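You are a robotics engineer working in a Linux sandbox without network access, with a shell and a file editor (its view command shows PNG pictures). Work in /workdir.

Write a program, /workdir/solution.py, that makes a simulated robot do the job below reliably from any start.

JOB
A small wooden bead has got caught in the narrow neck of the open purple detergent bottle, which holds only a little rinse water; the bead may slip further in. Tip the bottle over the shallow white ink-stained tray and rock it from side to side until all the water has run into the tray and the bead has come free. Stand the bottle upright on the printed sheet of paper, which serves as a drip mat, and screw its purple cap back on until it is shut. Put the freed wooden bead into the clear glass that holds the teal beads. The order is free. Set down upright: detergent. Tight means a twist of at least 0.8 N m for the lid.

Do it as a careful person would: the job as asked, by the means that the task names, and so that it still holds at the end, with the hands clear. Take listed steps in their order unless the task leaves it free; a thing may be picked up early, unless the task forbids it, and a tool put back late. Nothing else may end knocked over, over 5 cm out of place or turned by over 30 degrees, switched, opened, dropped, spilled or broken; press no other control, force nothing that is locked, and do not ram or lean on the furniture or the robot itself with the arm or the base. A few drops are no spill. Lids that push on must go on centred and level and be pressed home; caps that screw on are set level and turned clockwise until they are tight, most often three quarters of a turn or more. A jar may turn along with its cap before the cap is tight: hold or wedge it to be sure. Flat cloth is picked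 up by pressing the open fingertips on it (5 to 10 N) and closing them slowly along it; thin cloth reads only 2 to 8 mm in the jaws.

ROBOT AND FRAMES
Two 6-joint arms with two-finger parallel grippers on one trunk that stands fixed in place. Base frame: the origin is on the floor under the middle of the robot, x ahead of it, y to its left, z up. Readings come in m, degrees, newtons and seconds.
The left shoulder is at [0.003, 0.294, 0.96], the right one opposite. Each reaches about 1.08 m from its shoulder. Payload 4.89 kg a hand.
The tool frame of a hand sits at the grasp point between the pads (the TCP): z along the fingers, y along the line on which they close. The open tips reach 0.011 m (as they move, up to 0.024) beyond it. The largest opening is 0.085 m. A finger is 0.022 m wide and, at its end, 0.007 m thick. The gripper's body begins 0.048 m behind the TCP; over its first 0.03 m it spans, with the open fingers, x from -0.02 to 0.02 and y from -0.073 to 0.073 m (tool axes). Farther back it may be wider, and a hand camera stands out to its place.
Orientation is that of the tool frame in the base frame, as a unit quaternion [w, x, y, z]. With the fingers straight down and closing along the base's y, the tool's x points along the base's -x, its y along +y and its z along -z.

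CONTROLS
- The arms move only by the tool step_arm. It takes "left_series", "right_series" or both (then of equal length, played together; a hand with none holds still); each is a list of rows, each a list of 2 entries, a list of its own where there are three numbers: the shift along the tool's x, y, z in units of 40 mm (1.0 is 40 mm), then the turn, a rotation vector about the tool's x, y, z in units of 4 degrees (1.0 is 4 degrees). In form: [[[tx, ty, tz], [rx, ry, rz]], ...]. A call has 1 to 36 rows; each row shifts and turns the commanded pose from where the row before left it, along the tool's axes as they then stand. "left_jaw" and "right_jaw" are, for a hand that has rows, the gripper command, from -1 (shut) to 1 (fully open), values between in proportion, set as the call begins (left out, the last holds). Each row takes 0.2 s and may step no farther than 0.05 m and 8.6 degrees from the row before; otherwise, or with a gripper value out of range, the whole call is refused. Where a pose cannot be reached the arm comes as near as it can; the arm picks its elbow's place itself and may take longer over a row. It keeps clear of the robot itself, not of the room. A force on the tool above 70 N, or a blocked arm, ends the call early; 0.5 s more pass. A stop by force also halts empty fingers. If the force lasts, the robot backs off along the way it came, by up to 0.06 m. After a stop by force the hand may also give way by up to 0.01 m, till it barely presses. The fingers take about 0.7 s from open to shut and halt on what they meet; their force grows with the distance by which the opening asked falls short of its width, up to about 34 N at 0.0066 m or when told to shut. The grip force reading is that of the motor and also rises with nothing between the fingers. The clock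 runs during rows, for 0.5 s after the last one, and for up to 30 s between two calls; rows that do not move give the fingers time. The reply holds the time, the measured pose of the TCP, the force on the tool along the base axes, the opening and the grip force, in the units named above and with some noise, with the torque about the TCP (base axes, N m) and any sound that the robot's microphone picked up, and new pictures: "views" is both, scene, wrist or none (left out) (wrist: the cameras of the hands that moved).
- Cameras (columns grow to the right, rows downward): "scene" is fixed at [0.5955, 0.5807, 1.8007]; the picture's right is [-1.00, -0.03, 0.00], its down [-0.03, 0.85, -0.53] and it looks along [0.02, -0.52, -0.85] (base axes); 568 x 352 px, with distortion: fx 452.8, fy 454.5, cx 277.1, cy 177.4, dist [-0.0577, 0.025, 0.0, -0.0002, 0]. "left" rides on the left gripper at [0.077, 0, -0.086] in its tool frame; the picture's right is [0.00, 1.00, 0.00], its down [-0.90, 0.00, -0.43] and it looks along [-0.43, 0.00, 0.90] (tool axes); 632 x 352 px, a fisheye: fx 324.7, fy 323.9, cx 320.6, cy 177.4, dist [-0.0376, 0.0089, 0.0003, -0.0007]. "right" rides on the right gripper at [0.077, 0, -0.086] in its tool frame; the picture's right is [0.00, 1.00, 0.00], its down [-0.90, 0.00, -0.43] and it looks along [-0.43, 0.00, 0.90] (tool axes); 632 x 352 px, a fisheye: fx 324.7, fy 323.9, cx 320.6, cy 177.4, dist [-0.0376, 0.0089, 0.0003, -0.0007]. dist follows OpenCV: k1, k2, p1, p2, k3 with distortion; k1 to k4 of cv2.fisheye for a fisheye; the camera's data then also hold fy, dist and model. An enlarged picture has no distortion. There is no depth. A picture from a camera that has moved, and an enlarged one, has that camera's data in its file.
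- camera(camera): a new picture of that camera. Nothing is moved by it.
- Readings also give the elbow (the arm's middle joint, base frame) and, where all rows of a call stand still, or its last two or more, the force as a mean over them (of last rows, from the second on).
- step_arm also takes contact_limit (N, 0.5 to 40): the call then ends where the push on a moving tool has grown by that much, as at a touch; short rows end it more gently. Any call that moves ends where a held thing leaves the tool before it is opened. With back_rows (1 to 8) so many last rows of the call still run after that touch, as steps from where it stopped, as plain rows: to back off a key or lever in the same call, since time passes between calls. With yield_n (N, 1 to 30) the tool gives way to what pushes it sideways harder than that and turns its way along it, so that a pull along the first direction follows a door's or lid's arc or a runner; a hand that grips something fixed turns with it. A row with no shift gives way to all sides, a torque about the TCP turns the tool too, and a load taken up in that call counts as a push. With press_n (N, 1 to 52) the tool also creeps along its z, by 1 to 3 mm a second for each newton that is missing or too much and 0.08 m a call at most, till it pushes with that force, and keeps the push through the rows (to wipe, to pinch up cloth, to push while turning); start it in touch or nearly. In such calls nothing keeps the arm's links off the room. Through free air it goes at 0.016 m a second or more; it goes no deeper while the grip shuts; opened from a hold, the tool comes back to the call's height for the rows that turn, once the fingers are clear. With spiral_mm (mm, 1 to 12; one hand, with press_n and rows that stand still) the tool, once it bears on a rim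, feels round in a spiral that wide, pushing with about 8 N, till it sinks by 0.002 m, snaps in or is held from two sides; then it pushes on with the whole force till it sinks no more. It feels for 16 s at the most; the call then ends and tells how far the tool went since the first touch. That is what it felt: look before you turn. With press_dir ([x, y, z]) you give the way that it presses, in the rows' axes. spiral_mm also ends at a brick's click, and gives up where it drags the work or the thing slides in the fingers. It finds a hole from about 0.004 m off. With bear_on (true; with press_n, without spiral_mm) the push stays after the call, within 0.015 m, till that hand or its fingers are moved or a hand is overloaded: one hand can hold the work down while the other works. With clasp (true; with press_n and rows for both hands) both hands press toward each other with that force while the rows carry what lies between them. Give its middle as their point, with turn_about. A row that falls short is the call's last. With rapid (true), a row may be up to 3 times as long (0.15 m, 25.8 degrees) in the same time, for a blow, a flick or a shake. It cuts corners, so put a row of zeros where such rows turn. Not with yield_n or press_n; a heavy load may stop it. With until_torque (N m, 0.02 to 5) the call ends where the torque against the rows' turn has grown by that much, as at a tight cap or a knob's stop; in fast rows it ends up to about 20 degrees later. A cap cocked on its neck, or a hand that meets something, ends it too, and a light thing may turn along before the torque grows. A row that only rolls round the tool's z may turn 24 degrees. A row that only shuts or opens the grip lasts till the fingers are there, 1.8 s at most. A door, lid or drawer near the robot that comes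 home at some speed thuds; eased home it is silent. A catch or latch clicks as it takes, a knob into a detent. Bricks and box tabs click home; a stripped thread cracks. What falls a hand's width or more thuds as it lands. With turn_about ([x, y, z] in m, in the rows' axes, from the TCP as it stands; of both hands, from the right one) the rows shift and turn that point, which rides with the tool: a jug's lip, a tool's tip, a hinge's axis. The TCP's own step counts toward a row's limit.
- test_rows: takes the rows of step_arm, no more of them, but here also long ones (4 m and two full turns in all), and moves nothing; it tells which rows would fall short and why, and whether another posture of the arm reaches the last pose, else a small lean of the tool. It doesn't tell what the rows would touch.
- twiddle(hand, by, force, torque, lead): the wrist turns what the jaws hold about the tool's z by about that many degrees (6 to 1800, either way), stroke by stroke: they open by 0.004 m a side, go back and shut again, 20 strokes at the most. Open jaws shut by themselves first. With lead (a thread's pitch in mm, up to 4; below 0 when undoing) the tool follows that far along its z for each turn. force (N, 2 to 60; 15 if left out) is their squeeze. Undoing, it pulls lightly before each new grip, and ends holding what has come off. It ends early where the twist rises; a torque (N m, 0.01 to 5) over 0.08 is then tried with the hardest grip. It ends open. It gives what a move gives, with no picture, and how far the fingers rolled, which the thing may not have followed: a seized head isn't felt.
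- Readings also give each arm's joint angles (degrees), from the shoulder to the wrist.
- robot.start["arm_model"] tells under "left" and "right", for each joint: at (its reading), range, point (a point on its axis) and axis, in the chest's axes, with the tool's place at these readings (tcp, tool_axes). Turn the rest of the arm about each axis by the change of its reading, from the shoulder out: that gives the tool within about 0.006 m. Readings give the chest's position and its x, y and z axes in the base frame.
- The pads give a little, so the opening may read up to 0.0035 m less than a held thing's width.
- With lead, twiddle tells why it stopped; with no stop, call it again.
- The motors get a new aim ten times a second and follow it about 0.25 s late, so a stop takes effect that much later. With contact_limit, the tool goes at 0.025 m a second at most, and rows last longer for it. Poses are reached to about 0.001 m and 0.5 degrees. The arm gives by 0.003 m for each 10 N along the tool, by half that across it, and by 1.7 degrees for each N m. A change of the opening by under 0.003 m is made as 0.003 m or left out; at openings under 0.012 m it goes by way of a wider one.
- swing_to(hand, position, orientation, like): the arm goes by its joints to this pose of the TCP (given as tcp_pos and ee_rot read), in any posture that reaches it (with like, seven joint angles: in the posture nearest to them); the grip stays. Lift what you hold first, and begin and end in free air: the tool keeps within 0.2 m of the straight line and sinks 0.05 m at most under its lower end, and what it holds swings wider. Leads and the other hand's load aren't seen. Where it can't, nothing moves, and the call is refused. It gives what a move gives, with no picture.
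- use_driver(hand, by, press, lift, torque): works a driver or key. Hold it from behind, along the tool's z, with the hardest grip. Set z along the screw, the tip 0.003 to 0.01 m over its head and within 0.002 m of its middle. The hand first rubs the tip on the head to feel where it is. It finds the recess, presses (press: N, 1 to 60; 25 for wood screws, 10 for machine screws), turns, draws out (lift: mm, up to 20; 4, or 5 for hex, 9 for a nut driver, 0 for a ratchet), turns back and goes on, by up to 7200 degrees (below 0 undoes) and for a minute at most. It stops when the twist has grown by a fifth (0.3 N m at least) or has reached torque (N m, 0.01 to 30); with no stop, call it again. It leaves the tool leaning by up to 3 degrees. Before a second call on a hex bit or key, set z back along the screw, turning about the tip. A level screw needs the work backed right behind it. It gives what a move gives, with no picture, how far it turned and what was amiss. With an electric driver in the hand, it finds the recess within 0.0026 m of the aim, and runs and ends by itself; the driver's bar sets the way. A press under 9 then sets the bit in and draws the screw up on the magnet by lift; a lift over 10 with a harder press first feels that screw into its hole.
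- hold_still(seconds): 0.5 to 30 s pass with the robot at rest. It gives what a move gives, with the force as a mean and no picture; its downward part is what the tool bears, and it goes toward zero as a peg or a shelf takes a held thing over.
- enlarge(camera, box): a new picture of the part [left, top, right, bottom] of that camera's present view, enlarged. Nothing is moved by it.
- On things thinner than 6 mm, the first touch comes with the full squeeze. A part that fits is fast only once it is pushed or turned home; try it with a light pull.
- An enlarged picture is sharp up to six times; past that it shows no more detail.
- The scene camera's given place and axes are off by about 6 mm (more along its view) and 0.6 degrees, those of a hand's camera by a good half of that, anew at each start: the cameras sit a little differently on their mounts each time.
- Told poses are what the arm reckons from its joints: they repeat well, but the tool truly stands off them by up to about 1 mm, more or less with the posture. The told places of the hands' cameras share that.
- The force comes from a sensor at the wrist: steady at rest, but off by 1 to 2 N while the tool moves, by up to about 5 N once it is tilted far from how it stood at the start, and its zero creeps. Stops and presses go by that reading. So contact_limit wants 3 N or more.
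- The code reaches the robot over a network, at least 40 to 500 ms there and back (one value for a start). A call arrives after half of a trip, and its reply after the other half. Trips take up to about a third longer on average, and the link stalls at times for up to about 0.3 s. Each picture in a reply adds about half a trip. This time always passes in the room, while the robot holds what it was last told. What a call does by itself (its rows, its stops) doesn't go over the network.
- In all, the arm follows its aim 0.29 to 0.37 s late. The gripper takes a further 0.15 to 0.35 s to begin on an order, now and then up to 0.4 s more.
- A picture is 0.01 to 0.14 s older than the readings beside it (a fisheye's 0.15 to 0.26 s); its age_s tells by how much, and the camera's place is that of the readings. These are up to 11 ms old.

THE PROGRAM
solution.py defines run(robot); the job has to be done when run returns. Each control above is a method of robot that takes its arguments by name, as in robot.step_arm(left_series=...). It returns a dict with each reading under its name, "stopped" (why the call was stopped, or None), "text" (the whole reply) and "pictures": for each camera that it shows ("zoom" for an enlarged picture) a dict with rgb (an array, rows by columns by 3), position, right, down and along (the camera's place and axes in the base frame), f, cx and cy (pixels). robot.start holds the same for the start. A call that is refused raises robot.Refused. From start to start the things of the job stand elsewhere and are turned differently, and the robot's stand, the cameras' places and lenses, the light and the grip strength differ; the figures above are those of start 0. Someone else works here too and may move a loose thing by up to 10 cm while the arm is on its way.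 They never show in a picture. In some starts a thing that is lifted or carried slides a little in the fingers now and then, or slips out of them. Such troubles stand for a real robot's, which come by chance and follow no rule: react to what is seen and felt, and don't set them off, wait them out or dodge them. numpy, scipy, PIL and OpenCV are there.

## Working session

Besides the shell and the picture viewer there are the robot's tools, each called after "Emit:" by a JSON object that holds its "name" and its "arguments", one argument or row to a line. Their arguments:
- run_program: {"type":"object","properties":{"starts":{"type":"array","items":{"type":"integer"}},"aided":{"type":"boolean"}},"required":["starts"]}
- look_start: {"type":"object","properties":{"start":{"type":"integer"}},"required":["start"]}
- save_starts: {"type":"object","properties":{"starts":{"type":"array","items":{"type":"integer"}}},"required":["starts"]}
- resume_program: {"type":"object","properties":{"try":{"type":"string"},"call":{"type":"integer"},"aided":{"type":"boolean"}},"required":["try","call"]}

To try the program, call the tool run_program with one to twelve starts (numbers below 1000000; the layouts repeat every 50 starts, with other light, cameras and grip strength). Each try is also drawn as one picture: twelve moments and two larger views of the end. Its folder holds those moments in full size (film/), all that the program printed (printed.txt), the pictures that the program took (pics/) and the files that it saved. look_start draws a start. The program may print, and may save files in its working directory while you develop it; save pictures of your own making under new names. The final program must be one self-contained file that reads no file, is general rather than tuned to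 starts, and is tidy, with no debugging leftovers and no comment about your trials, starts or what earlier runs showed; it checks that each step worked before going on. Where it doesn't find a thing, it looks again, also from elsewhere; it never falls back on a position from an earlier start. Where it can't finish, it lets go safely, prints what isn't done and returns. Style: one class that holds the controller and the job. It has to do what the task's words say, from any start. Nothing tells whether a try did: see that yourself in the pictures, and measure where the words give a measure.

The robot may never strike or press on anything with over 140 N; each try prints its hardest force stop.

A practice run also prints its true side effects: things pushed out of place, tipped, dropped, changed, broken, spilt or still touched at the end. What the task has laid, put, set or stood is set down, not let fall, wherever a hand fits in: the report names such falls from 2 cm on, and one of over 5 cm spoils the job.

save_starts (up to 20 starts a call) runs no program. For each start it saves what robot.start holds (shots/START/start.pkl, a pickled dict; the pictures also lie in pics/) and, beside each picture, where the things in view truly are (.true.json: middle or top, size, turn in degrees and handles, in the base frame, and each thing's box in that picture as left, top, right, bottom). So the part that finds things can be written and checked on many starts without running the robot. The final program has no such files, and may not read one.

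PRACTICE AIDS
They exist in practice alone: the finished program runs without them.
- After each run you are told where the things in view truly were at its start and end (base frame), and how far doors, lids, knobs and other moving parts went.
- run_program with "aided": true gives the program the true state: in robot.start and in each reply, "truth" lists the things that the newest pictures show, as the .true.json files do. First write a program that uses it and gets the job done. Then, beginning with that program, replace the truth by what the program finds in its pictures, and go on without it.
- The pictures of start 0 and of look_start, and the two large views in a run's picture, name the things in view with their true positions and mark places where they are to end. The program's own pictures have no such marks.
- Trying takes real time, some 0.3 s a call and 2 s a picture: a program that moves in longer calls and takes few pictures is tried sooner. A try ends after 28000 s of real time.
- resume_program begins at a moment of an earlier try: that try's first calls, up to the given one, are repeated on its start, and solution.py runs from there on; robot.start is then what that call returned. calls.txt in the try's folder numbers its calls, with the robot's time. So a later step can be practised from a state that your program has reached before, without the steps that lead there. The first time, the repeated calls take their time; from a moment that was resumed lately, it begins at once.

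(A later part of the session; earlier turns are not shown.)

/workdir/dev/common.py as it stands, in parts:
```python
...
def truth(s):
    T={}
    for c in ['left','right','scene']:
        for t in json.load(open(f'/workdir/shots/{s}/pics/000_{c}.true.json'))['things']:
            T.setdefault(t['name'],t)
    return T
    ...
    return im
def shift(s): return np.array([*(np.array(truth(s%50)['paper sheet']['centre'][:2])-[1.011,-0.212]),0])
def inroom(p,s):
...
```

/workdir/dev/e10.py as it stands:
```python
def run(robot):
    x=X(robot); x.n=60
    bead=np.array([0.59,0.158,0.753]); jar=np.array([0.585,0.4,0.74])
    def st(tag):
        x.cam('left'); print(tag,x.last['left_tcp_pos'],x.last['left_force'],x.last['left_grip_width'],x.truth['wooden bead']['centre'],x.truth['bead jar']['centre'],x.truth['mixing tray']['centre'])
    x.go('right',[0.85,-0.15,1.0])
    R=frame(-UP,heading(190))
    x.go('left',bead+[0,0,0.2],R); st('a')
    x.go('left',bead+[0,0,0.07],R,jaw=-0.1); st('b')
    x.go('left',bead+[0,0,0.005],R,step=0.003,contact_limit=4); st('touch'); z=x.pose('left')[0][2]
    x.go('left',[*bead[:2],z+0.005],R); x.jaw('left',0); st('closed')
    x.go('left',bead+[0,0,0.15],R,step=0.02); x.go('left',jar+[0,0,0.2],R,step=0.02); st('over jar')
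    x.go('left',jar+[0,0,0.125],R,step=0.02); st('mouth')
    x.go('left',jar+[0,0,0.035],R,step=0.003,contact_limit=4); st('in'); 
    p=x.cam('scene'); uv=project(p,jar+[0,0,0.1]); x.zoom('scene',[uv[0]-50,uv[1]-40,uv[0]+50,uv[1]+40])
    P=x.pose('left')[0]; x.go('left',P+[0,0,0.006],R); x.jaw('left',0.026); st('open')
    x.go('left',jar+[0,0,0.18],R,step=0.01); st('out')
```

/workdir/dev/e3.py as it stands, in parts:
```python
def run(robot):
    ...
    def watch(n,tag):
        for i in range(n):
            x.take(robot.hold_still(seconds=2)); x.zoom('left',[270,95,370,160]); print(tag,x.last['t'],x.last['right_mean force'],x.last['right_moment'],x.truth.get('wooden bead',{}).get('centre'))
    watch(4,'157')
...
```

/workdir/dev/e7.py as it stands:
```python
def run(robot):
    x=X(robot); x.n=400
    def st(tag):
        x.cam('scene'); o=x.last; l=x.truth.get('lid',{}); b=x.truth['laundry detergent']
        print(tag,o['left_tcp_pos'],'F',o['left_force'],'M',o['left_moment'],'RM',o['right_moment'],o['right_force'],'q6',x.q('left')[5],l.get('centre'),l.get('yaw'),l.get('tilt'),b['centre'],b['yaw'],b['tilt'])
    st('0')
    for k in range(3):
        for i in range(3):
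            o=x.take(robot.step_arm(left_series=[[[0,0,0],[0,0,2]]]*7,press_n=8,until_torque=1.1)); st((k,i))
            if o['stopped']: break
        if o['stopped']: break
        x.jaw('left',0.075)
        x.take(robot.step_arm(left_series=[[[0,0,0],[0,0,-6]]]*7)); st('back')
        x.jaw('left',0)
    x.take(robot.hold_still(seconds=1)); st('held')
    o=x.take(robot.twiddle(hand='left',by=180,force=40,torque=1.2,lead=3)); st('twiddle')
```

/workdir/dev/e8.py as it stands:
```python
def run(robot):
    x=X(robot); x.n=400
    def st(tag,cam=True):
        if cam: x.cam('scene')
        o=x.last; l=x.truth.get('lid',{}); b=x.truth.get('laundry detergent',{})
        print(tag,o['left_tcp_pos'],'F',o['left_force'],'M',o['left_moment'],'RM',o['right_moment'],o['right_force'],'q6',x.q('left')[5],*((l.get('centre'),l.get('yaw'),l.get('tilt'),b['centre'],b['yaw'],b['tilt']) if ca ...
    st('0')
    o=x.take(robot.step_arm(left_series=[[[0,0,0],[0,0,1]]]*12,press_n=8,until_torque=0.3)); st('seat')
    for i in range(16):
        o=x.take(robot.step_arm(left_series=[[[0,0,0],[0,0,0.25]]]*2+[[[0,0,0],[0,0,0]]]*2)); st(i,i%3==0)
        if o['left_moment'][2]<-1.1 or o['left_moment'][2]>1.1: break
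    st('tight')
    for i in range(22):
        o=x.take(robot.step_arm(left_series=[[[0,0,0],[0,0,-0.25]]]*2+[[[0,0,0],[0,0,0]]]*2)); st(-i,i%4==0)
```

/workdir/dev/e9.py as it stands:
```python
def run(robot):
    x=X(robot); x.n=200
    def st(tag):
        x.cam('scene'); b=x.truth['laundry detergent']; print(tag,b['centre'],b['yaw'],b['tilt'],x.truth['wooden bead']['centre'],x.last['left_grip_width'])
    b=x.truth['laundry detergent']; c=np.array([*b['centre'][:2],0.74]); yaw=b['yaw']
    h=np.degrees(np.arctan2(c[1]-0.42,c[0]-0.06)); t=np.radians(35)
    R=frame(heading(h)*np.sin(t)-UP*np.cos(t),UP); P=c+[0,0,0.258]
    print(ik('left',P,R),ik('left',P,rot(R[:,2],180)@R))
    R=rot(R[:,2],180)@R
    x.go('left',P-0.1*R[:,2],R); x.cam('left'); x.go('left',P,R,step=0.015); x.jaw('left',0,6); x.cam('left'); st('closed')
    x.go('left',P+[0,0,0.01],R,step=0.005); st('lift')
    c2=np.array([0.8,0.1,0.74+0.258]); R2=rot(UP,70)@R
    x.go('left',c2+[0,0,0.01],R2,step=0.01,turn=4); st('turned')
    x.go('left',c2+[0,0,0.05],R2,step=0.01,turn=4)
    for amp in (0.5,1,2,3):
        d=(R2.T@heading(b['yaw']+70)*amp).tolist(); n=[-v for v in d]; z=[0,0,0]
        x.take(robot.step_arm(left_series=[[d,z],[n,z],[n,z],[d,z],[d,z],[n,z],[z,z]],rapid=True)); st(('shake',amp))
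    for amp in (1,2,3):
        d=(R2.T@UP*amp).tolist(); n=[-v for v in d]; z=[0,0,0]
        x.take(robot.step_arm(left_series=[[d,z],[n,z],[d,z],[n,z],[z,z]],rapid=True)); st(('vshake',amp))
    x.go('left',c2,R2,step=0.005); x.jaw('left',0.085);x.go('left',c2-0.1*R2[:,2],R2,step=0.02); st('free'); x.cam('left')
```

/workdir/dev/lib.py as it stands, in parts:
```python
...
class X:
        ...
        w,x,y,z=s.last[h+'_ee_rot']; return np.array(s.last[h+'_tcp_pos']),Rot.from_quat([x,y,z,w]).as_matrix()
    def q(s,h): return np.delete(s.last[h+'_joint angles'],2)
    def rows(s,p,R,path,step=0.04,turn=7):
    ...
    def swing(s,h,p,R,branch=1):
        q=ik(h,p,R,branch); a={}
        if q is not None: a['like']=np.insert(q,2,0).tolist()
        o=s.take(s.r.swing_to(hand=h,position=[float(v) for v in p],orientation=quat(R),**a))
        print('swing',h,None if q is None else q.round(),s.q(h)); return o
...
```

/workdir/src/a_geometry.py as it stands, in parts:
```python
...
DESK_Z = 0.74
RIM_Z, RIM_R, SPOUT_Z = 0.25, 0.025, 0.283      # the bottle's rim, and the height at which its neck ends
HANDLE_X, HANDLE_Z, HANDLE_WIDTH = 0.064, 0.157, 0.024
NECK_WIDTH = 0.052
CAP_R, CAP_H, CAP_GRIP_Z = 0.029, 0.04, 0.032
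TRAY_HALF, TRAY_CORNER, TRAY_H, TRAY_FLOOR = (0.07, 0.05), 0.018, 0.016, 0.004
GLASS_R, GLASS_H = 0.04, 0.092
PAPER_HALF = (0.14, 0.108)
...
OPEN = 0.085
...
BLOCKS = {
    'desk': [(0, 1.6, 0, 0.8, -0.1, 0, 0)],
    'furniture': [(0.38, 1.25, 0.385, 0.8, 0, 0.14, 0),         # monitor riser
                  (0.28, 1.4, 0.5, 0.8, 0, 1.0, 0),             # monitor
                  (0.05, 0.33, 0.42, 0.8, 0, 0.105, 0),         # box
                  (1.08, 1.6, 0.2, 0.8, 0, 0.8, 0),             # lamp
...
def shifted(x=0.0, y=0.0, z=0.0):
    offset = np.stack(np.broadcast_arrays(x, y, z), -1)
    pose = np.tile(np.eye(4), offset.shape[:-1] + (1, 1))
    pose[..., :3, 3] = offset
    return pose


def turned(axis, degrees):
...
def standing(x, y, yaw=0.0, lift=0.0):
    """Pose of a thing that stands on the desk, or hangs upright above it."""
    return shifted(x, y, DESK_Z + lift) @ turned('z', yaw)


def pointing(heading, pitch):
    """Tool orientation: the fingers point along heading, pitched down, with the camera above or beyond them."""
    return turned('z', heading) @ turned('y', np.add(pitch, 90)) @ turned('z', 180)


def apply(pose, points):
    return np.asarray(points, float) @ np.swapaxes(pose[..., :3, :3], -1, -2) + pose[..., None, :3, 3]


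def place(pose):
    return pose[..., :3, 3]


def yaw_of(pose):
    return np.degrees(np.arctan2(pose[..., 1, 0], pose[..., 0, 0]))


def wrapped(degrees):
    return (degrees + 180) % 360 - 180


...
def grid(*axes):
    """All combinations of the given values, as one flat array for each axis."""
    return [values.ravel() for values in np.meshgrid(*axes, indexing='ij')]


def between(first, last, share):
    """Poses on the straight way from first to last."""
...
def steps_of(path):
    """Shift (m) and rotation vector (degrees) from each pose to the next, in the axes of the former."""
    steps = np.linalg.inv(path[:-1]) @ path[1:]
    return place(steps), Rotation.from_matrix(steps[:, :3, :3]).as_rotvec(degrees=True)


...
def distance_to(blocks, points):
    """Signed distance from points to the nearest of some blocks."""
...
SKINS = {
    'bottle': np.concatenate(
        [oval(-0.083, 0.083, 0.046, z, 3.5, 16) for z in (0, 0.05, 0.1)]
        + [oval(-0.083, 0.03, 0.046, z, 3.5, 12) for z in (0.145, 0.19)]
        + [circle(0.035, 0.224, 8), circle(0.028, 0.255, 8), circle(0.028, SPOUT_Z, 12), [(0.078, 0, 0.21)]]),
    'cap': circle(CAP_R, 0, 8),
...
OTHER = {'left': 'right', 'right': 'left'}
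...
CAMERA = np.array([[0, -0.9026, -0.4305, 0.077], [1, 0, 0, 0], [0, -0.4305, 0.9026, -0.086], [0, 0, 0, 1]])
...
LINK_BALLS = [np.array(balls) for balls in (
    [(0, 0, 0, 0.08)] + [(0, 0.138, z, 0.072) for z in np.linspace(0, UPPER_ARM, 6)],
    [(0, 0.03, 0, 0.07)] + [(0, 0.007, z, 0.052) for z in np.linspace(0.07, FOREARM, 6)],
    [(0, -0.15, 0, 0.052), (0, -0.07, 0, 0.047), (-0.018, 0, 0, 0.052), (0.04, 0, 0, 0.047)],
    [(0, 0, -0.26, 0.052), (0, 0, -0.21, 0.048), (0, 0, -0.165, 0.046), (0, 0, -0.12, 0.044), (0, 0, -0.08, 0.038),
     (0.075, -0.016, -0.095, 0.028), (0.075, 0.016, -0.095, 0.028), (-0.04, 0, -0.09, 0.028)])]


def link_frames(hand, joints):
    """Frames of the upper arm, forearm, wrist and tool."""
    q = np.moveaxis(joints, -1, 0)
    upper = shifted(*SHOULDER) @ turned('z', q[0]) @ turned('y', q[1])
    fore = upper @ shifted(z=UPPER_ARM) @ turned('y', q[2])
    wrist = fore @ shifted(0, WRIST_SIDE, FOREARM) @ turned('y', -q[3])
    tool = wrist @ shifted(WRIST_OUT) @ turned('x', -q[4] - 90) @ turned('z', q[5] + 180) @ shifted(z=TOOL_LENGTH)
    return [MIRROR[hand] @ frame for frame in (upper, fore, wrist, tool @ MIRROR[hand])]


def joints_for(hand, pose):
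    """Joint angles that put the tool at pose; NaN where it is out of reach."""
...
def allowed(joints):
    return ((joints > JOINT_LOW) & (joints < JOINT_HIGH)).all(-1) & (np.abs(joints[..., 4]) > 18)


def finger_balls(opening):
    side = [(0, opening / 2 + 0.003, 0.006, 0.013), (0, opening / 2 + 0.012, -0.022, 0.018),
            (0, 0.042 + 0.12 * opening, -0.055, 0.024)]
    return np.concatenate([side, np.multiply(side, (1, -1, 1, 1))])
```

```bash
cd /workdir/src; python3 - <<'E'
s=open('a_geometry.py').read()
s=s.replace("""(0, 0, -0.12, 0.044), (0, 0, -0.08, 0.038),
     (0.075""","""(0, 0, -0.12, 0.044),
     (0.075""")
s=s.replace("""    return np.concatenate([side, np.multiply(side, (1, -1, 1, 1))])
""","""    return np.concatenate([side, np.multiply(side, (1, -1, 1, 1)), [(0, 0, -0.08, 0.038)]])


def arm_balls(hand, joints, opening):
    \"\"\"Centres and radii of the balls that cover an arm, from the shoulder to the fingers.\"\"\"
    frames = link_frames(hand, joints)
    groups = list(zip(frames, LINK_BALLS)) + [(frames[3], finger_balls(opening))]
    return (np.concatenate([apply(frame, balls[:, :3]) for frame, balls in groups], -2),
            np.concatenate([balls[:, 3] for _, balls in groups]))


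def gaps(centres, radii, other_centres, other_radii):
    \"\"\"For each ball, the gap to the nearest of the other balls.\"\"\"
    square = ((centres ** 2).sum(-1)[..., None] + (other_centres ** 2).sum(-1)[..., None, :]
              - 2 * centres @ np.swapaxes(other_centres, -1, -2))
    return (np.sqrt(np.maximum(square, 0)) - other_radii).min(-1) - radii
""")
s=s.replace("""def link_frames(hand""","""LONG_LINKS, BEFORE_HAND, BEFORE_FINGERS = 14, 20, 25        # counts of balls from the shoulder on


def link_frames(hand""").replace("""(-0.04, 0, -0.09, 0.028)])]


LONG""","""(-0.04, 0, -0.09, 0.028)])]
LONG""")
open('a_geometry.py','w').write(s)
E
cat > c_control.py <<'E'
# ---------------------------------------------------------------- the controller and the job

STILL = [[0, 0, 0], [0, 0, 0]]
STANDOFF = 0.09
CARRY_LIFT = 0.02
HANDLE_GRIP = shifted(HANDLE_X, 0, HANDLE_Z) @ pointing(180, 5)     # the tool in the bottle's frame
SURVEY = {'left': shifted(0.46, 0.14, 1.21) @ pointing(45, 50),
          'right': shifted(0.55, -0.35, 1.17) @ pointing(28, 28)}


class Job:
    def __init__(self, robot):
        self.robot = robot
        self.now = robot.start
        self.at = {'robot': np.eye(4)}                  # where the things that stand were last seen
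        self.held = {'left': None, 'right': None}       # name of the held thing, and the tool's pose in its frame
        self.random = np.random.default_rng(0)

    # ------------------------------------------------------------ readings and moves

    def call(self, control, **arguments):
        reply = getattr(self.robot, control)(**arguments)
        if 'left_tcp_pos' in reply:
            self.now = reply
        return reply

    def tool(self, hand):
        pose = shifted(*self.now[hand + '_tcp_pos'])
        pose[:3, :3] = Rotation.from_quat(np.roll(self.now[hand + '_ee_rot'], -1)).as_matrix()
        return pose

    def joints(self, hand):
        return np.delete(self.now[hand + '_joint angles'], 2)

    def opening(self, hand):
        return self.now[hand + '_grip_width']

    def play(self, hand, rows, **options):
        """Runs rows; tells why they were stopped, or None."""
        return self.call('step_arm', **{hand + '_series': rows}, **options)['stopped']

    def set_jaws(self, hand, opening):
        self.play(hand, [STILL] * 5, **{hand + '_jaw': 2 * opening / OPEN - 1})

    def follow(self, hand, path, pace=1.0, **options):
        """Runs along a path of tool poses, easing in and out; tells why it was stopped, or None."""
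        path = np.concatenate([[self.tool(hand)], path])
        shifts, turns = steps_of(path)
        effort = np.maximum(np.linalg.norm(shifts, axis=1) / 0.04, np.linalg.norm(turns, axis=1) / 7.5) / pace
        done = np.concatenate([[0], np.cumsum(effort + 1e-9)])
        calls = int(np.ceil(1.5 * done[-1] / 34))
        time = np.linspace(0, 1, max(2, int(np.ceil(1.5 * done[-1] / calls))) + 1)[1:]
        for part in range(calls):
            index = np.interp((part + time ** 2 * (3 - 2 * time)) / calls * done[-1], done, np.arange(len(done)))
            whole = np.minimum(index.astype(int), len(path) - 2)
            aims = [between(path[i], path[i + 1], share) for i, share in zip(whole, index - whole)]
            shifts, turns = steps_of(np.array([self.tool(hand), *aims]))
            rows = [[(shift / 0.04).tolist(), (turn / 4).tolist()] for shift, turn in zip(shifts, turns)]
            stopped = self.play(hand, rows + [STILL], **options)
            if stopped:
                return stopped
            if np.linalg.norm(place(self.tool(hand)) - place(aims[-1])) > 0.012:
                return 'fell short'
        return None

    def move(self, hand, path, pace=1.0, **options):
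        stopped = self.follow(hand, path, pace, **options)
        if stopped:
            raise RuntimeError(f'the {hand} arm was stopped ({stopped})')

    def touch_down(self, hand, depth, force=4.0):
        """Lowers the hand slowly by depth at most; tells whether it met something."""
        rows = [[(self.tool(hand)[2, :3] * -0.002 / 0.04).tolist(), [0, 0, 0]]] * min(36, int(np.ceil(depth / 0.002)))
        return bool(self.play(hand, rows, contact_limit=force))

    # ------------------------------------------------------------ planning

    def room_around(self, hand, centres, radii, ignore=(), things=None, other=None):
        """Gap from each ball to the things, and to the other arm in the postures given (else as it stands)."""
        room = np.ones(centres.shape[:-1])
        for name, pose in {**self.at, **(things or {})}.items():
            if name in BLOCKS and name not in ignore:
                room = np.minimum(room, distance_to(BLOCKS[name], apply(np.linalg.inv(pose), centres)) - radii)
        other = self.joints(OTHER[hand])[None] if other is None else other
        if len(other):
            far, far_radii = self.body(OTHER[hand], other, OPEN, self.held[OTHER[hand]])
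            room = np.minimum(room, gaps(centres, radii, far.reshape(-1, 3), np.tile(far_radii, len(other))))
        return room

    @staticmethod
    def body(hand, joints, opening, held):
        centres, radii = arm_balls(hand, joints, opening)
        if held:
            skin = apply(link_frames(hand, joints)[3] @ np.linalg.inv(held[1]), SKINS[held[0]])
            centres, radii = np.concatenate([centres, skin], -2), np.concatenate([radii, np.zeros(skin.shape[-2])])
        return centres, radii

    def room(self, hand, poses, touch=(), opening=None, held=None, **world):
        """The clearance of an arm at each tool pose, -1 out of reach. The fingers may meet the things in touch."""
        joints = joints_for(hand, poses)
        able = allowed(joints)
        result = np.full(able.shape, -1.0)
        if able.any():
            held = held or self.held[hand]
            centres, radii = self.body(hand, joints[able], self.opening(hand) if opening is None else opening, held)
            own = (held[0],) if held else ()
            load = BEFORE_FINGERS + len(finger_balls(0))
            parts = [(slice(BEFORE_FINGERS), own), (slice(BEFORE_FINGERS, load), (*own, *touch)),
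                     (slice(load, None), (*own, *touch, 'desk'))]
            rooms = [self.room_around(hand, centres[:, part], radii[part], ignore, **world) for part, ignore in parts]
            rooms.append(0.015 + gaps(centres[:, BEFORE_HAND:], radii[BEFORE_HAND:],
                                      centres[:, :LONG_LINKS], radii[:LONG_LINKS]))
            result[able] = np.concatenate(rooms, 1).min(1)
        return result

    def room_along(self, hand, path, **terms):
        joints = joints_for(hand, path)
        if not allowed(joints).all() or np.abs(np.diff(joints, axis=0)).max() > 30:
            return -1.0
        return self.room(hand, path, **terms).min()

    def route(self, hand, start, goal, poses_of, bend, margin=0.03, tries=150, **terms):
        """A clear path between two states: the straight one, else the shortest of some curved ones, else None."""
        margin = min(margin, 0.9 * self.room(hand, poses_of(np.array([start, goal])), **terms).min())
        t = np.linspace(0, 1, 48)[:, None]
        found = []
        for count in range(tries if margin > 0 else 0):
            first, second = (bend() * min(1.0, count / 50) for _ in range(2))
            path = poses_of(start + t * (goal - start) + 3 * t * (1 - t) * ((1 - t) * first + t * second))
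            if self.room_along(hand, path, **terms) >= margin:
                found.append(path)
                if count == 0 or len(found) == 4:
                    break
        return min(found, key=lambda path: np.linalg.norm(steps_of(path)[0], axis=1).sum(), default=None)

    def free_route(self, hand, goal):
        return self.route(hand, joints_for(hand, self.tool(hand)), joints_for(hand, goal),
                          lambda joints: link_frames(hand, joints)[3],
                          lambda: self.random.normal((0, -25, 0, 0, 0, 0), (20, 20, 25, 25, 20, 30)), tries=300)

    def carry_route(self, hand, grip, start, goal, **terms):
        """A path that takes the upright bottle from one pose to another, as low as it can."""
        first = np.array([*place(start), yaw_of(start)])
        last = np.array([*place(goal), first[3] + wrapped(yaw_of(goal) - first[3])])
        return self.route(hand, first, last, lambda s: shifted(*s.T[:3]) @ turned('z', s.T[3]) @ grip,
                          lambda: self.random.uniform((-0.2, -0.2, 0, -40), (0.1, 0.2, 0.25, 40)),
                          margin=0.02, tries=80, held=('bottle', grip), **terms)

    def go_to_any(self, hand, poses, cost=0.0):
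        """Goes through free air to the cheapest of the poses that has a clear way; tells which."""
        travel = np.abs(joints_for(hand, poses) - self.joints(hand)) @ (1, 1, 1, 0.6, 0.6, 0.3)
        for index in np.argsort(cost + travel / 100)[:8]:
            path = self.free_route(hand, poses[index])
            if path is not None:
                self.move(hand, path, 0.6 if self.held[hand] else 1.0)
                return index
        raise RuntimeError(f'the {hand} arm has no clear way')

    def park(self, hand):
        self.go_to_any(hand, PARK[hand][None])

    def approach_room(self, hand, grips, name, opening=OPEN, standoff=STANDOFF, **world):
        """Clearance for coming straight at each grip."""
        stations = [grips @ shifted(z=-standoff * share) for share in (0, 0.5, 1)]
        room = np.min([self.room(hand, poses, (name,), opening, **world) for poses in stations], 0)
        return np.where(np.abs(joints_for(hand, stations[0]) - joints_for(hand, stations[2])).max(-1) < 60, room, -1)

    def bottle_spots(self):
        """Poses in which the bottle stands free on the desk with its handle in the right hand's reach."""
        along, depth, yaw = grid(np.arange(0.16, 1.0, 0.04), np.arange(0.08, 0.34, 0.04), np.arange(150, 290, 15))
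        spots = standing(*place(self.at['desk'] @ shifted(along, depth)).T[:2], yaw)
        spots = spots[allowed(joints_for('right', spots @ HANDLE_GRIP))]
        skin = apply(spots, SKINS['bottle'])
        inside = apply(np.linalg.inv(self.at['desk']), skin)[..., 1].min(1)
        room = np.min([inside, self.room_around('right', skin, 0, ('bottle', 'desk'), other=()).min(1),
                       self.approach_room('right', spots @ HANDLE_GRIP, 'bottle', other=(), things={'bottle': FAR})], 0)
        return spots[room > 0.025], room[room > 0.025]

    # ------------------------------------------------------------ looking

    def view_from(self, hand, target, distance, name, pitch=75, other=None, away=False):
        """Puts a hand's camera where it sees target, clear of the other arm's postures; with away, somewhere new."""
        heading, steep, roll, far = grid(np.arange(0, 360, 30), (45, 60, 75, 88), (0, 90, 180, 270), (1.0, 1.25))
        eyes = shifted(*target) @ pointing(heading, steep) @ shifted(z=-distance * far) @ turned('z', roll)
        poses = eyes @ turned('x', -10) @ np.linalg.inv(CAMERA)
        sight = target + (place(eyes) - target)[:, None] * np.linspace(0.3, 1, 8)[:, None]
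        hidden = np.maximum(0.07 - self.room_around(hand, sight, 0, (name, 'desk'), other=other).min(1), 0)
        cost = 100 * hidden + np.abs(steep - pitch) / 15 + 4 * (far - 1)
        if away:
            cost += 10 * (np.linalg.norm(place(eyes) - place(self.tool(hand) @ CAMERA), axis=1) < 0.4 * distance)
        clear = np.minimum(self.room(hand, poses), self.room(hand, poses, other=other)) > 0.045
        if not clear.any():
            raise RuntimeError(f'no view of the {name}')
        self.go_to_any(hand, poses[clear], cost[clear])

E
cat > e_job.py <<'E'
    # ------------------------------------------------------------ handling the bottle

    def reach_for(self, hand, name, grip, standoff=STANDOFF, slack=0.012):
        """Goes to stand off a grip on a thing and looks again; tells whether the thing is still there."""
        planned = self.at[name] @ grip
        self.go_to_any(hand, (planned @ shifted(z=-standoff))[None])
        self.find(name, hand, OTHER[hand])
        shift, turn = steps_of(np.array([planned, self.at[name] @ grip]))
        return np.linalg.norm(shift) < slack and np.linalg.norm(turn) < 10

    def close_on(self, hand, name, grip, width):
        """Moves in from the standoff and grips; tells whether the fingers hold something of that width."""
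        goal = self.at[name] @ grip
        back = goal @ shifted(z=place(np.linalg.inv(goal) @ self.tool(hand))[2])
        if not self.follow(hand, [back, goal @ shifted(z=-0.03)], 0.4) and not self.follow(
                hand, [goal], 0.15, contact_limit=8):
            self.set_jaws(hand, 0)
            if abs(self.opening(hand) - width) < 0.006:
                self.held[hand] = (name, np.linalg.inv(self.at.pop(name)) @ self.tool(hand))
                return True
            self.set_jaws(hand, OPEN)
        self.move(hand, [back], 0.4)
        return False

    def held_pose(self, hand):
        return self.tool(hand) @ np.linalg.inv(self.held[hand][1])

    def let_go(self, hand, opening=OPEN, standoff=STANDOFF):
        """Opens the fingers and draws them back."""
        name, pose = self.held[hand][0], self.held_pose(hand)
        self.set_jaws(hand, opening)
        self.held[hand] = None
        self.at[name] = standing(*place(pose)[:2], yaw_of(pose))
        self.move(hand, [self.tool(hand) @ shifted(z=-standoff)], 0.4)

    def lift_bottle(self, hand):
        pose = self.held_pose(hand)
        self.move(hand, [standing(*place(pose)[:2], yaw_of(pose), CARRY_LIFT) @ self.held[hand][1]], 0.15)

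    def set_bottle_down(self, hand):
        if not self.touch_down(hand, place(self.held_pose(hand))[2] - DESK_Z + 0.015):
            raise RuntimeError('the bottle did not meet the desk')
        self.let_go(hand)

    def plan_turn(self):
        """A grip on the neck for the left hand, and a pose to carry the bottle to where the right can take it."""
        bottle = self.at['bottle']
        heading, pitch, roll = grid(np.arange(0, 360, 15), (35, 55, 70), (0, 180))
        grips = shifted(z=RIM_Z + 0.008) @ pointing(heading, pitch) @ turned('z', roll)
        able = self.approach_room('left', bottle @ grips, 'bottle') > 0.02
        grips, pitch = grips[able], pitch[able]
        spots, room = self.bottle_spots()
        turn = wrapped(yaw_of(spots) - yaw_of(bottle))
        cost = (6 * np.linalg.norm(place(spots) - place(bottle), axis=1) + np.abs(turn) / 150
                + np.abs(joints_for('right', spots @ HANDLE_GRIP)[:, 4] + 90) / 100 + 40 * np.maximum(0.05 - room, 0))
        cost = cost[:, None] + np.abs(pitch - 55) / 40
        for share in np.linspace(0, 1, 5):
            on_way = standing(*(place(bottle) + share * (place(spots) - place(bottle))).T[:2],
                              yaw_of(bottle) + share * turn, CARRY_LIFT)
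            joints = joints_for('left', on_way[:, None] @ grips)
            cost[~(allowed(joints) & (joints[..., 2] > 18 + 12 * share))] = np.inf
        lifted = shifted(z=CARRY_LIFT)
        for index in np.argsort(cost, axis=None)[:200]:
            spot, grip = np.unravel_index(index, cost.shape)
            if np.isfinite(cost[spot, grip]) and self.approach_room(
                    'left', (spots[spot] @ grips[grip])[None], 'bottle', things={'bottle': spots[spot]}) > 0.02:
                if self.carry_route('left', grips[grip], lifted @ bottle, lifted @ spots[spot],
                                    opening=NECK_WIDTH) is not None:
                    return grips[grip], spots[spot]
        raise RuntimeError("no way to bring the bottle's handle into reach")

    def turn_bottle(self):
        self.park('right')
        grip, spot = self.plan_turn()
        self.set_jaws('left', OPEN)
        if self.reach_for('left', 'bottle', grip) and self.close_on('left', 'bottle', grip, NECK_WIDTH):
            self.lift_bottle('left')
            path = self.carry_route('left', self.held['left'][1], self.held_pose('left'), shifted(z=CARRY_LIFT) @ spot)
            if path is not None:
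                self.move('left', path, 0.5)
            self.set_bottle_down('left')

    def take_handle(self):
        """The right hand takes the standing bottle by its handle, while the left camera looks on."""
        for _ in range(8):
            grip = self.at['bottle'] @ HANDLE_GRIP
            if self.approach_room('right', grip[None], 'bottle', other=()) < 0.015:
                self.turn_bottle()
                continue
            way = joints_for('right', grip @ shifted(z=np.array([0, -STANDOFF])))
            self.view_from('left', place(self.at['bottle'] @ shifted(z=0.15)), 0.36, 'bottle', 70,
                           np.concatenate([way, [self.joints('right')]]))
            self.set_jaws('right', OPEN)
            if self.reach_for('right', 'bottle', HANDLE_GRIP) and self.close_on(
                    'right', 'bottle', HANDLE_GRIP, HANDLE_WIDTH):
                return
        raise RuntimeError('could not take the bottle by its handle')

    # ------------------------------------------------------------ emptying the bottle

    def pour_poses(self, way, roll, swing=0.0, dip=0.0):
        """Tool poses with the bottle rolled over by roll and its spout as low over the tray as can be."""
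        heading, side, extra = way
        roll, swing, dip = np.broadcast_arrays(roll, swing, dip)
        grip = self.held['right'][1]
        bottle = (turned('z', heading + 180 + swing) @ turned('y', -np.interp(roll, (0, 60), (0, 10)) - dip)
                  @ turned('x', side * roll) @ shifted(z=-SPOUT_Z))
        back = np.interp(roll, (105, 140), (0.015, 0))[:, None] * bottle[:, :2, 2]
        bottle = shifted(*(place(self.at['tray'])[:2] - back).T) @ bottle
        skin = apply(bottle, SKINS['bottle'])
        outside = distance_to(BLOCKS['tray'], apply(np.linalg.inv(self.at['tray']), skin * (1, 1, 0) + (0, 0, DESK_Z)))
        floor = DESK_Z + np.interp(outside, (0.02, 0.05), (TRAY_H, 0.004)) + np.interp(roll, (60, 95), (0.03, 0.016))[:, None]
        return shifted(z=(floor - skin[..., 2]).max(1) + extra) @ bottle @ grip

    def plan_pour(self):
        """The way to pour (heading of the tool, side to roll to, extra height), and the path that leads there."""
        roll = np.linspace(0, POUR_ROLL, 22)
        options = []
        for way in zip(*grid(np.arange(-40, 120, 10), (-1, 1), (0, 0.015, 0.035, 0.07))):
            poses = self.pour_poses(way, roll)
            room = self.room_along('right', poses, touch=('tray',), other=())
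            for swing in (-ROCK_SWING, ROCK_SWING) if room > 0.012 else ():
                rocked = self.pour_poses(way, [BEAD_ROLL, POUR_ROLL - 15], [swing, 0], [0, ROCK_DIP])
                room = min(room, self.room('right', rocked, ('tray',), other=()).min())
            if room > 0.012:
                lengthwise = abs(np.sin(np.radians(way[0] - yaw_of(self.at['tray']))))
                options.append((60 * max(0.04 - room, 0) + 60 * way[2] - 0.6 * lengthwise, way))
        for _, way in sorted(options)[:10]:
            start = self.pour_poses(way, [0.0])[0] @ np.linalg.inv(self.held['right'][1])
            path = self.carry_route('right', self.held['right'][1], self.held_pose('right'), start, other=())
            if path is not None:
                return way, path
        raise RuntimeError('no room to tip the bottle over the tray')

    def tip(self, way, first, last, pace):
        self.move('right', self.pour_poses(way, np.linspace(first, last, 24)), pace)

    def weight(self):
        return -self.call('hold_still', seconds=1.5)['right_mean force'][2]

    def pour(self):
        way, path = self.plan_pour()
        poses = np.concatenate([path[::8], self.pour_poses(way, np.linspace(0, POUR_ROLL, 6))])
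        self.view_from('left', place(self.at['tray']), 0.42, 'tray', 60, joints_for('right', poses))
        self.move('right', path, 0.5)
        self.tip(way, 0, 70, 0.6)
        self.find('tray', 'left')
        self.tip(way, 70, 90, 0.4)
        self.tip(way, 90, BEAD_ROLL, 0.15)
        wave = np.sin(np.linspace(0, 4 * np.pi, 49))
        self.move('right', self.pour_poses(way, BEAD_ROLL, ROCK_SWING * wave), 0.5)
        self.find('tray', 'left')
        self.tip(way, BEAD_ROLL, POUR_ROLL, 0.15)
        weights = [self.weight()]
        while len(weights) < 8 and (len(weights) < 3 or abs(weights[-1] - weights[-2]) > 0.06):
            swell = (1 - np.cos(np.linspace(0, 4 * np.pi, 49))) / 2
            self.move('right', self.pour_poses(way, POUR_ROLL - 25 * swell, 0, ROCK_DIP * np.abs(wave)), 0.6)
            weights.append(self.weight())
        print('weights', np.round(weights, 2))
        self.find('tray', 'left')
        self.tip(way, POUR_ROLL, 0, 0.6)

    # ------------------------------------------------------------ capping

    def cap_grips(self):
        return shifted(z=CAP_GRIP_Z) @ pointing(np.arange(0, 360, 15), 90)

    def stand_for_capping(self):
        """Stands the bottle where the left hand can work on it from above and can still get at the cap."""
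        spots, room = self.bottle_spots()
        here = self.held_pose('right')
        bend = joints_for('left', spots @ shifted(z=SPOUT_Z + 0.06) @ pointing(0, 90))[:, 2]
        cost = (2 * np.linalg.norm(place(spots) - place(here), axis=1) + 40 * np.maximum(0.05 - room, 0)
                + np.abs(joints_for('right', spots @ HANDLE_GRIP)[:, 4] + 90) / 100 + np.maximum(45 - bend, 0) / 20)
        for spot in spots[bend > 25][np.argsort(cost[bend > 25])][:150]:
            world = {'things': {'bottle': spot}, 'other': joints_for('right', spot @ HANDLE_GRIP)[None]}
            above = self.room('left', spot @ shifted(z=RIM_Z) @ self.cap_grips(), ('bottle',), OPEN, **world)
            fetch = self.approach_room('left', self.at['cap'] @ self.cap_grips(), 'cap',
                                       things={'bottle': spot}, other=())
            if np.sort(above)[2] > 0.012 and (fetch > 0.02).sum() >= 8:
                path = self.carry_route('right', self.held['right'][1], here, shifted(z=CARRY_LIFT) @ spot)
                if path is not None:
                    self.move('right', path, 0.5)
                    self.set_bottle_down('right')
                    return
        raise RuntimeError('no free place to cap the bottle')

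    def take_cap(self):
        self.set_jaws('left', OPEN)
        for _ in range(6):
            self.view_from('left', place(self.at['cap']), 0.3, 'cap', 80)
            self.find('cap', 'left')
            grips = self.cap_grips()
            room = self.approach_room('left', self.at['cap'] @ grips, 'cap')
            roll = joints_for('left', self.at['cap'] @ grips)[:, 5]
            grip = grips[np.argmax(np.where(room > 0, np.minimum(room, 0.04) - np.abs(roll - self.joints('left')[5]) / 1e4, -1))]
            if room.max() > 0.008 and self.reach_for('left', 'cap', grip) and self.close_on('left', 'cap', grip, 2 * CAP_R):
                self.move('left', [shifted(z=STANDOFF) @ self.tool('left')], 0.4)
                return
        raise RuntimeError('could not pick up the cap')

    def over_neck(self, height, roll):
        """The left tool's pose with the cap's lower edge at height on the bottle's axis, and its last joint at roll."""
        neck = place(self.held_pose('right') @ shifted(z=RIM_Z))
        offset = place(np.linalg.inv(self.held['left'][1]))
        pose = standing(*neck[:2], 0, height) @ pointing(0, 90)
        pose = pose @ turned('z', joints_for('left', pose)[5] - roll)
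        return pose @ shifted(*-offset)

    def screw_cap(self):
        self.go_to_any('left', self.over_neck(SPOUT_Z + 0.025, 165)[None])
        self.find('bottle', 'left')
        self.move('left', [self.over_neck(SPOUT_Z + 0.006, 165)], 0.2)
        self.touch_down('left', 0.05, 5)
        print('cap seat', place(self.held_pose('left'))[2] - DESK_Z, self.now['left_force'], self.now['right_force'])
        for _ in range(4):
            count = int((self.joints('left')[5] + 165) / 10)
            stopped = self.play('left', [[[0, 0, 0], [0, 0, 2.5]]] * count, press_n=8, until_torque=0.3) if count else None
            print('stroke', count, stopped, self.joints('left')[5], self.now['left_moment'], place(self.held_pose('left'))[2] - DESK_Z)
            while stopped and self.joints('left')[5] > -168 and self.now['left_moment'][2] < 1.1:
                self.play('left', [[[0, 0, 0], [0, 0, 0.75]], STILL])
                print('  step', self.joints('left')[5], self.now['left_moment'][2], self.now['left_force'])
            if self.now['left_moment'][2] >= 1.1:
                self.let_go('left', standoff=0.06)
                del self.at['cap']
                return
            self.set_jaws('left', OPEN)
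            self.move('left', self.tool('left') @ turned('z', np.linspace(0, -180, 13)))
            self.set_jaws('left', 0)
        raise RuntimeError('the cap did not get tight')

    # ------------------------------------------------------------ the paper

    def stand_on_paper(self):
        self.find('paper', 'scene')
        self.view_from('left', place(self.at['paper']), 0.55, 'paper', 50)
        self.find('paper', 'left', 'scene')
        self.lift_bottle('right')
        x, y, yaw = grid(np.arange(-0.04, 0.05, 0.02), np.arange(-0.04, 0.05, 0.02), np.arange(140, 280, 10))
        spots = standing(*place(self.at['paper'] @ shifted(x, y)).T[:2], yaw)
        over = np.abs(apply(np.linalg.inv(self.at['paper']) @ spots, SKINS['bottle'])[..., :2]) - PAPER_HALF
        room = self.approach_room('right', spots @ HANDLE_GRIP, 'bottle', other=())
        cost = (30 * np.hypot(x, y) + 30 * over.max((1, 2))
                + np.maximum(35 - joints_for('right', spots @ HANDLE_GRIP)[:, 2], 0) / 20)
        for spot in spots[room > 0.02][np.argsort(cost[room > 0.02])][:12]:
            path = self.carry_route('right', self.held['right'][1], self.held_pose('right'), shifted(z=CARRY_LIFT) @ spot, other=())
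            if path is not None:
                self.view_from('left', place(self.at['paper']), 0.55, 'paper', 50, joints_for('right', path[::6]))
                self.move('right', path, 0.5)
                self.set_bottle_down('right')
                self.find('bottle', 'right', 'left')
                self.park('right')
                return
        raise RuntimeError('no way to the paper')

    # ------------------------------------------------------------ the bead

    def move_bead(self):
        self.view_from('left', place(self.at['tray']), 0.25, 'tray', 85)
        self.find('tray', 'left')
        self.find('bead', 'left')
        self.set_jaws('left', 0.036)
        bead = place(self.at['bead'])
        poses = shifted(*bead) @ shifted(z=0.018) @ pointing(np.arange(0, 360, 10), 90)
        tips = apply(np.linalg.inv(self.at['tray']) @ poses, [(x, y, 0.02) for x in (-0.011, 0.011) for y in (-0.026, 0.026)])
        wall = -distance_to([(*BLOCKS['tray'][0][:4], -1, 1, TRAY_CORNER)], tips).max(1)
        room = np.min([self.room('left', poses @ shifted(z=-z), ('tray', 'desk')) for z in (0, 0.05)], 0)
        good = room > 0.008
        print('bead', bead, 'wall', wall[good].max())
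        index = self.go_to_any('left', poses[good] @ shifted(z=-0.05), 300 * np.maximum(0.015 - wall[good], 0))
        pose = poses[good][index]
        self.find('bead', 'left')
        pose[:2, 3] = place(self.at['bead'])[:2]
        self.move('left', [pose @ shifted(z=-0.05), pose @ shifted(z=-0.008)], 0.3)
        self.touch_down('left', 0.025)
        print('touch', place(self.tool('left')))
        self.move('left', [shifted(z=0.005) @ self.tool('left')], 0.2)
        self.set_jaws('left', 0)
        print('bead width', self.opening('left'))
        self.move('left', [shifted(z=0.04) @ self.tool('left')], 0.3)
        self.held['left'] = ('bead', shifted(z=0.018) @ pointing(0, 90))
        self.find('glass', 'left', 'scene')
        poses = self.at['glass'] @ shifted(z=GLASS_H + 0.05) @ pointing(np.arange(0, 360, 15), 90)
        good = np.minimum(self.room('left', poses), self.room('left', poses @ shifted(z=0.07), ('glass',))) > 0.015
        self.go_to_any('left', poses[good])
        self.find('glass', 'left')
        pose = self.tool('left')
        pose[:2, 3] = place(self.at['glass'])[:2]
        self.move('left', [pose, pose @ shifted(z=0.055)], 0.3)
        self.touch_down('left', 0.04)
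        print('in glass', place(self.tool('left')))
        self.move('left', [shifted(z=0.003) @ self.tool('left')], 0.2)
        self.let_go('left', 0.025, 0.12)
        self.find('bead', 'left')

    # ------------------------------------------------------------ the whole job

    def survey(self):
        for hand in ('right', 'left'):
            pose = SURVEY[hand]
            self.call('swing_to', hand=hand, position=place(pose).tolist(),
                      orientation=np.roll(Rotation.from_matrix(pose[:3, :3]).as_quat(), 1).tolist(),
                      like=np.insert(joints_for(hand, pose), 2, 0).tolist())
        self.find_all()

    def run(self):
        self.survey()
        self.take_handle()
        self.lift_bottle('right')
        self.pour()
        self.stand_for_capping()
        self.park('right')
        self.take_cap()
        self.take_handle()
        self.screw_cap()
        self.stand_on_paper()
        self.move_bead()
        self.park('left')


def run(robot):
    Job(robot).run()
E
python3 - <<'E'
s=open('/workdir/src/c_control.py').read()
s=s.replace("""pointing(28, 28)}
""","""pointing(28, 28)}
PARK = {'left': shifted(0.42, 0.36, 1.15) @ pointing(180, 90), 'right': SURVEY['right']}
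FAR = shifted(z=10)
BEAD_ROLL, POUR_ROLL, ROCK_SWING, ROCK_DIP = 112, 167, 8, 6
""")
open('/workdir/src/c_control.py','w').write(s)
E
cat > d_aided.py <<'E'
    # ---- development only: truth instead of pictures
    NAMES = {'laundry detergent': 'bottle', 'mixing tray': 'tray', 'paper sheet': 'paper', 'wooden bead': 'bead',
             'bead jar': 'glass', 'lid': 'cap'}

    def snap(self, camera, around=None, size=0.2):
        reply = self.call('camera', camera=camera)
        self.note(reply)
        return reply

    def note(self, reply):
        if not hasattr(self, 'true'):
            self.true = {}
        for thing in reply.get('truth') or []:
            if thing['name'] in self.NAMES:
                self.true[self.NAMES[thing['name']]] = thing

    def adopt(self, name):
        t = self.true[name]
        if any(h and h[0] == name for h in self.held.values()):
            hand = [k for k, h in self.held.items() if h and h[0] == name][0]
            print('  in hand', name, 'off', np.round(np.array(t['centre']) - place(self.held_pose(hand) @ shifted(z={'bottle': .1415, 'cap': .02, 'bead': 0}[name])), 4), 'yaw', t.get('yaw'), round(float(yaw_of(self.held_pose(hand)))), 'tilt', t.get('tilt'))
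            if name == 'bottle' and t.get('tilt', 0) < 5:
                self.held[hand] = (name, np.linalg.inv(standing(*t['centre'][:2], t['yaw'])) @ self.tool(hand))
        elif name == 'paper':
            c = np.array(t['own_corners']); e = max((c[1] - c[0], c[3] - c[0]), key=np.linalg.norm)
            self.at[name] = standing(*t['centre'][:2], np.degrees(np.arctan2(e[1], e[0])))
        elif name == 'bead':
            self.at[name] = shifted(*t['centre'])
        else:
            self.at[name] = standing(*t['centre'][:2], t.get('yaw', 0) if name in ('bottle', 'tray') else 0)

    def find(self, name, *cameras):
        for camera in cameras:
            self.snap(camera)
        self.adopt(name)
        print('see', name, cameras, 't', round(self.now['t']), {k: (t['centre'], t.get('yaw'), t.get('tilt')) for k, t in self.true.items() if k == name})
        for hand, h in self.held.items():
            if h and h[0] != name and h[0] in self.true:
                t = self.true[h[0]]
                print('  held', h[0], np.round(place(np.linalg.inv(self.tool(hand)) @ shifted(*t['centre'])), 4), 'tilt', t.get('tilt'), 'bead', self.true['bead']['centre'])

    def find_all(self):
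        self.note(self.robot.start)
        for camera in ('left', 'right'):
            self.snap(camera)
        for name in ('bottle', 'tray', 'glass', 'paper'):
            self.adopt(name)
        shift = place(self.at['paper']) - (1.011, -0.212, DESK_Z)
        self.at['desk'] = self.at['furniture'] = shifted(*shift) @ standing(0.382 * .7071, 0.418 * .7071, -45)
        self.true.setdefault('cap', {'centre': (shift + (0.686, -0.021, 0.76)).tolist()})
        self.adopt('cap')

E
cat > /workdir/dev/fake.py <<'E'
"""kinematic stand-in robot to test planning"""
import sys,io,contextlib,time,traceback,numpy as np
from common import load,truth,shift
src=''.join(open('/workdir/src/'+f).read() for f in ('a_geometry.py','c_control.py','d_aided.py','e_job.py'))
G={}; exec(compile(src,'sol','exec'),G); globals().update({k:v for k,v in G.items() if not k.startswith('__')})
class Fake:
    class Refused(Exception): pass
    def __init__(s,n,rng=None):
        st=load(n); s.T={}; s.q={}; s.w={'left':.085,'right':.085}; s.t=0; s.hold={}; s.tw=0; s.calls=0; s.pics=0
        for h in s.w:
            T=shifted(*st[h+'_tcp_pos']); T[:3,:3]=Rotation.from_quat(np.roll(st[h+'_ee_rot'],-1)).as_matrix(); s.T[h]=T; s.q[h]=np.delete(st[h+'_joint angles'],2)
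        t=truth(n); s.paper=t['paper sheet']
        s.P={k:standing(*t[m]['centre'][:2],t[m]['yaw']) for k,m in (('bottle','laundry detergent'),('tray','mixing tray'),('glass','bead jar'))}
        s.P['cap']=standing(*(shift(n)[:2]+(0.686,-0.021)))
        if rng is not None:
            s.P['bottle']=s.P['bottle']@turned('z',rng.uniform(0,360)); s.P['tray']=s.P['tray']@turned('z',rng.uniform(0,360))
        s.P['bead']=s.P['tray']@shifted(0.01,0.01,0.013)
        s.start=s.reply()
    def reply(s,stopped=None):
        o={'t':s.t,'stopped':stopped,'right_mean force':[0,0,0]}
        for h in s.w:
            o[h+'_tcp_pos']=place(s.T[h]).tolist(); o[h+'_ee_rot']=np.roll(Rotation.from_matrix(s.T[h][:3,:3]).as_quat(),1).tolist()
            o[h+'_joint angles']=np.insert(s.q[h],2,0).tolist(); o[h+'_grip_width']=s.w[h]; o[h+'_force']=[0,0,0]; o[h+'_moment']=[0,0,max(0,(s.tw-265)*.06)]
        inv={v:k for k,v in Job.NAMES.items()}
        o['truth']=[s.paper]+[{'name':inv[k],'centre':place(P@shifted(z={'bottle':.1415,'cap':.02}.get(k,0))).round(4).tolist(),'yaw':float(yaw_of(P)),'tilt':0} for k,P in s.P.items()]
        return o
    def camera(s,camera): s.pics+=1; return s.reply()
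    def hold_still(s,seconds): s.t+=seconds; return s.reply()
    def swing_to(s,hand,position,orientation,like):
        s.q[hand]=np.delete(like,2); assert allowed(s.q[hand]),(hand,s.q[hand]); s.T[hand]=link_frames(hand,s.q[hand])[3]; return s.reply()
    def step_arm(s,**a):
        h='left' if 'left_series' in a else 'right'; rows=a[h+'_series']; assert 1<=len(rows)<=36; s.calls+=1; s.t+=.7+.2*len(rows)
        if h+'_jaw' in a:
            s.w[h]=(a[h+'_jaw']+1)/2*.085; s.hold.pop(h,None)
            if s.w[h]==0:
                for k,l,w in (('cap',(0,0,.032),.058),('bottle',(.064,0,.157),.024),('bottle',(0,0,.258),.052),('bead',(0,0,.018),.019)):
                    if np.linalg.norm(place(s.P[k]@shifted(*l))-place(s.T[h]))<.012: s.hold[h]=(k,np.linalg.inv(s.T[h])@s.P[k]); s.w[h]=w; break
        for t,r in rows:
            assert np.linalg.norm(t)*.04<=.05 and (np.linalg.norm(r)*4<=8.6 or not any(r[:2]+t)),(t,r)
            D=shifted(*np.multiply(t,.04)); D[:3,:3]=Rotation.from_rotvec(np.multiply(r,4),degrees=True).as_matrix(); s.T[h]=s.T[h]@D
            s.q[h]=joints_for(h,s.T[h]); assert np.isfinite(s.q[h]).all() and abs(s.q[h][5])<175,('reach',h,s.q[h])
            k=s.hold.get(h,[None])[0]
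            if k: s.P[k]=s.T[h]@s.hold[h][1]
            if k=='cap' and not any(t) and place(s.P[k])[2]<.995 and place(s.P[k])[2]>.9:
                s.tw+=r[2]*4
                if 'until_torque' in a and s.tw>268: return s.reply('torque')
            if 'contact_limit' in a and len(rows)>1 and rows[0]==rows[-1]:
                z=place(s.P[k])[2] if k else place(s.T[h])[2]
                if z<{'bottle':.7401,'cap':.9901,'bead':.794,None:.7666}[k]: return s.reply('touch')
        return s.reply()
if __name__=='__main__':
    rand=len(sys.argv)>3
    for n in range(int(sys.argv[1]),int(sys.argv[2])):
        f=Fake(n%40,np.random.default_rng(n) if rand else None); t0=time.time(); buf=io.StringIO(); log=[]
        j=Job(f)
        for name in ('plan_turn','plan_pour'):
            def wrap(fn,name=name):
                def g(*a,**k):
                    r=fn(*a,**k); log.append('turn %d->%d %.2f'%(yaw_of(j.at['bottle']),yaw_of(r[1]),np.linalg.norm(place(r[1])-place(j.at['bottle']))) if name=='plan_turn' else 'pour %d %d %.3f'%r[0]); return r
                return g
            setattr(j,name,wrap(getattr(j,name)))
        try:
            with contextlib.redirect_stdout(buf): j.run()
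            res='ok'
        except Exception as e:
            res='FAIL '+repr(e)+' '+'/'.join(f.name for f in traceback.extract_tb(e.__traceback__)[2:])
        print(n,res,'cpu %.1f simt %d calls %d'%(time.time()-t0,f.t,f.calls),log,flush=True)
E
cd /workdir/dev; timeout 500 python3 fake.py 0 12
```

```text
0 FAIL RuntimeError("no way to bring the bottle's handle into reach") take_handle/turn_bottle/g/plan_turn cpu 2.3 simt 1 calls 1 []
1 FAIL RuntimeError('no free place to cap the bottle') stand_for_capping cpu 2.6 simt 131 calls 33 ['turn 161->-149 0.01', 'pour 80 -1 0.000']
2 FAIL RuntimeError('no free place to cap the bottle') stand_for_capping cpu 3.4 simt 148 calls 35 ['turn -42->-165 0.03', 'pour 60 -1 0.000']
3 FAIL RuntimeError('no free place to cap the bottle') stand_for_capping cpu 2.8 simt 146 calls 35 ['turn -26->-135 0.01', 'pour 40 1 0.035']
4 FAIL RuntimeError('no free place to cap the bottle') stand_for_capping cpu 2.3 simt 135 calls 33 ['turn 152->-165 0.03', 'pour 70 -1 0.000']
5 FAIL RuntimeError('no free place to cap the bottle') stand_for_capping cpu 2.0 simt 103 calls 22 ['pour 50 -1 0.000']
6 FAIL RuntimeError('no free place to cap the bottle') stand_for_capping cpu 3.0 simt 145 calls 35 ['turn 143->-165 0.06', 'pour 70 -1 0.000']
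7 FAIL RuntimeError('no room to tip the bottle over the tray') pour/g/plan_pour cpu 0.9 simt 58 calls 19 ['turn 45->180 0.06']
8 FAIL RuntimeError('no room to tip the bottle over the tray') pour/g/plan_pour cpu 0.3 simt 18 calls 7 []
9 FAIL RuntimeError('no free place to cap the bottle') stand_for_capping cpu 3.5 simt 139 calls 34 ['turn 172->-165 0.02', 'pour 10 1 0.000']
10 FAIL RuntimeError('no free place to cap the bottle') stand_for_capping cpu 2.6 simt 141 calls 34 ['turn -108->-135 0.06', 'pour 30 1 0.015']
11 FAIL RuntimeError('no free place to cap the bottle') stand_for_capping cpu 3.1 simt 141 calls 33 ['turn 121->-165 0.03', 'pour 80 -1 0.000']
```

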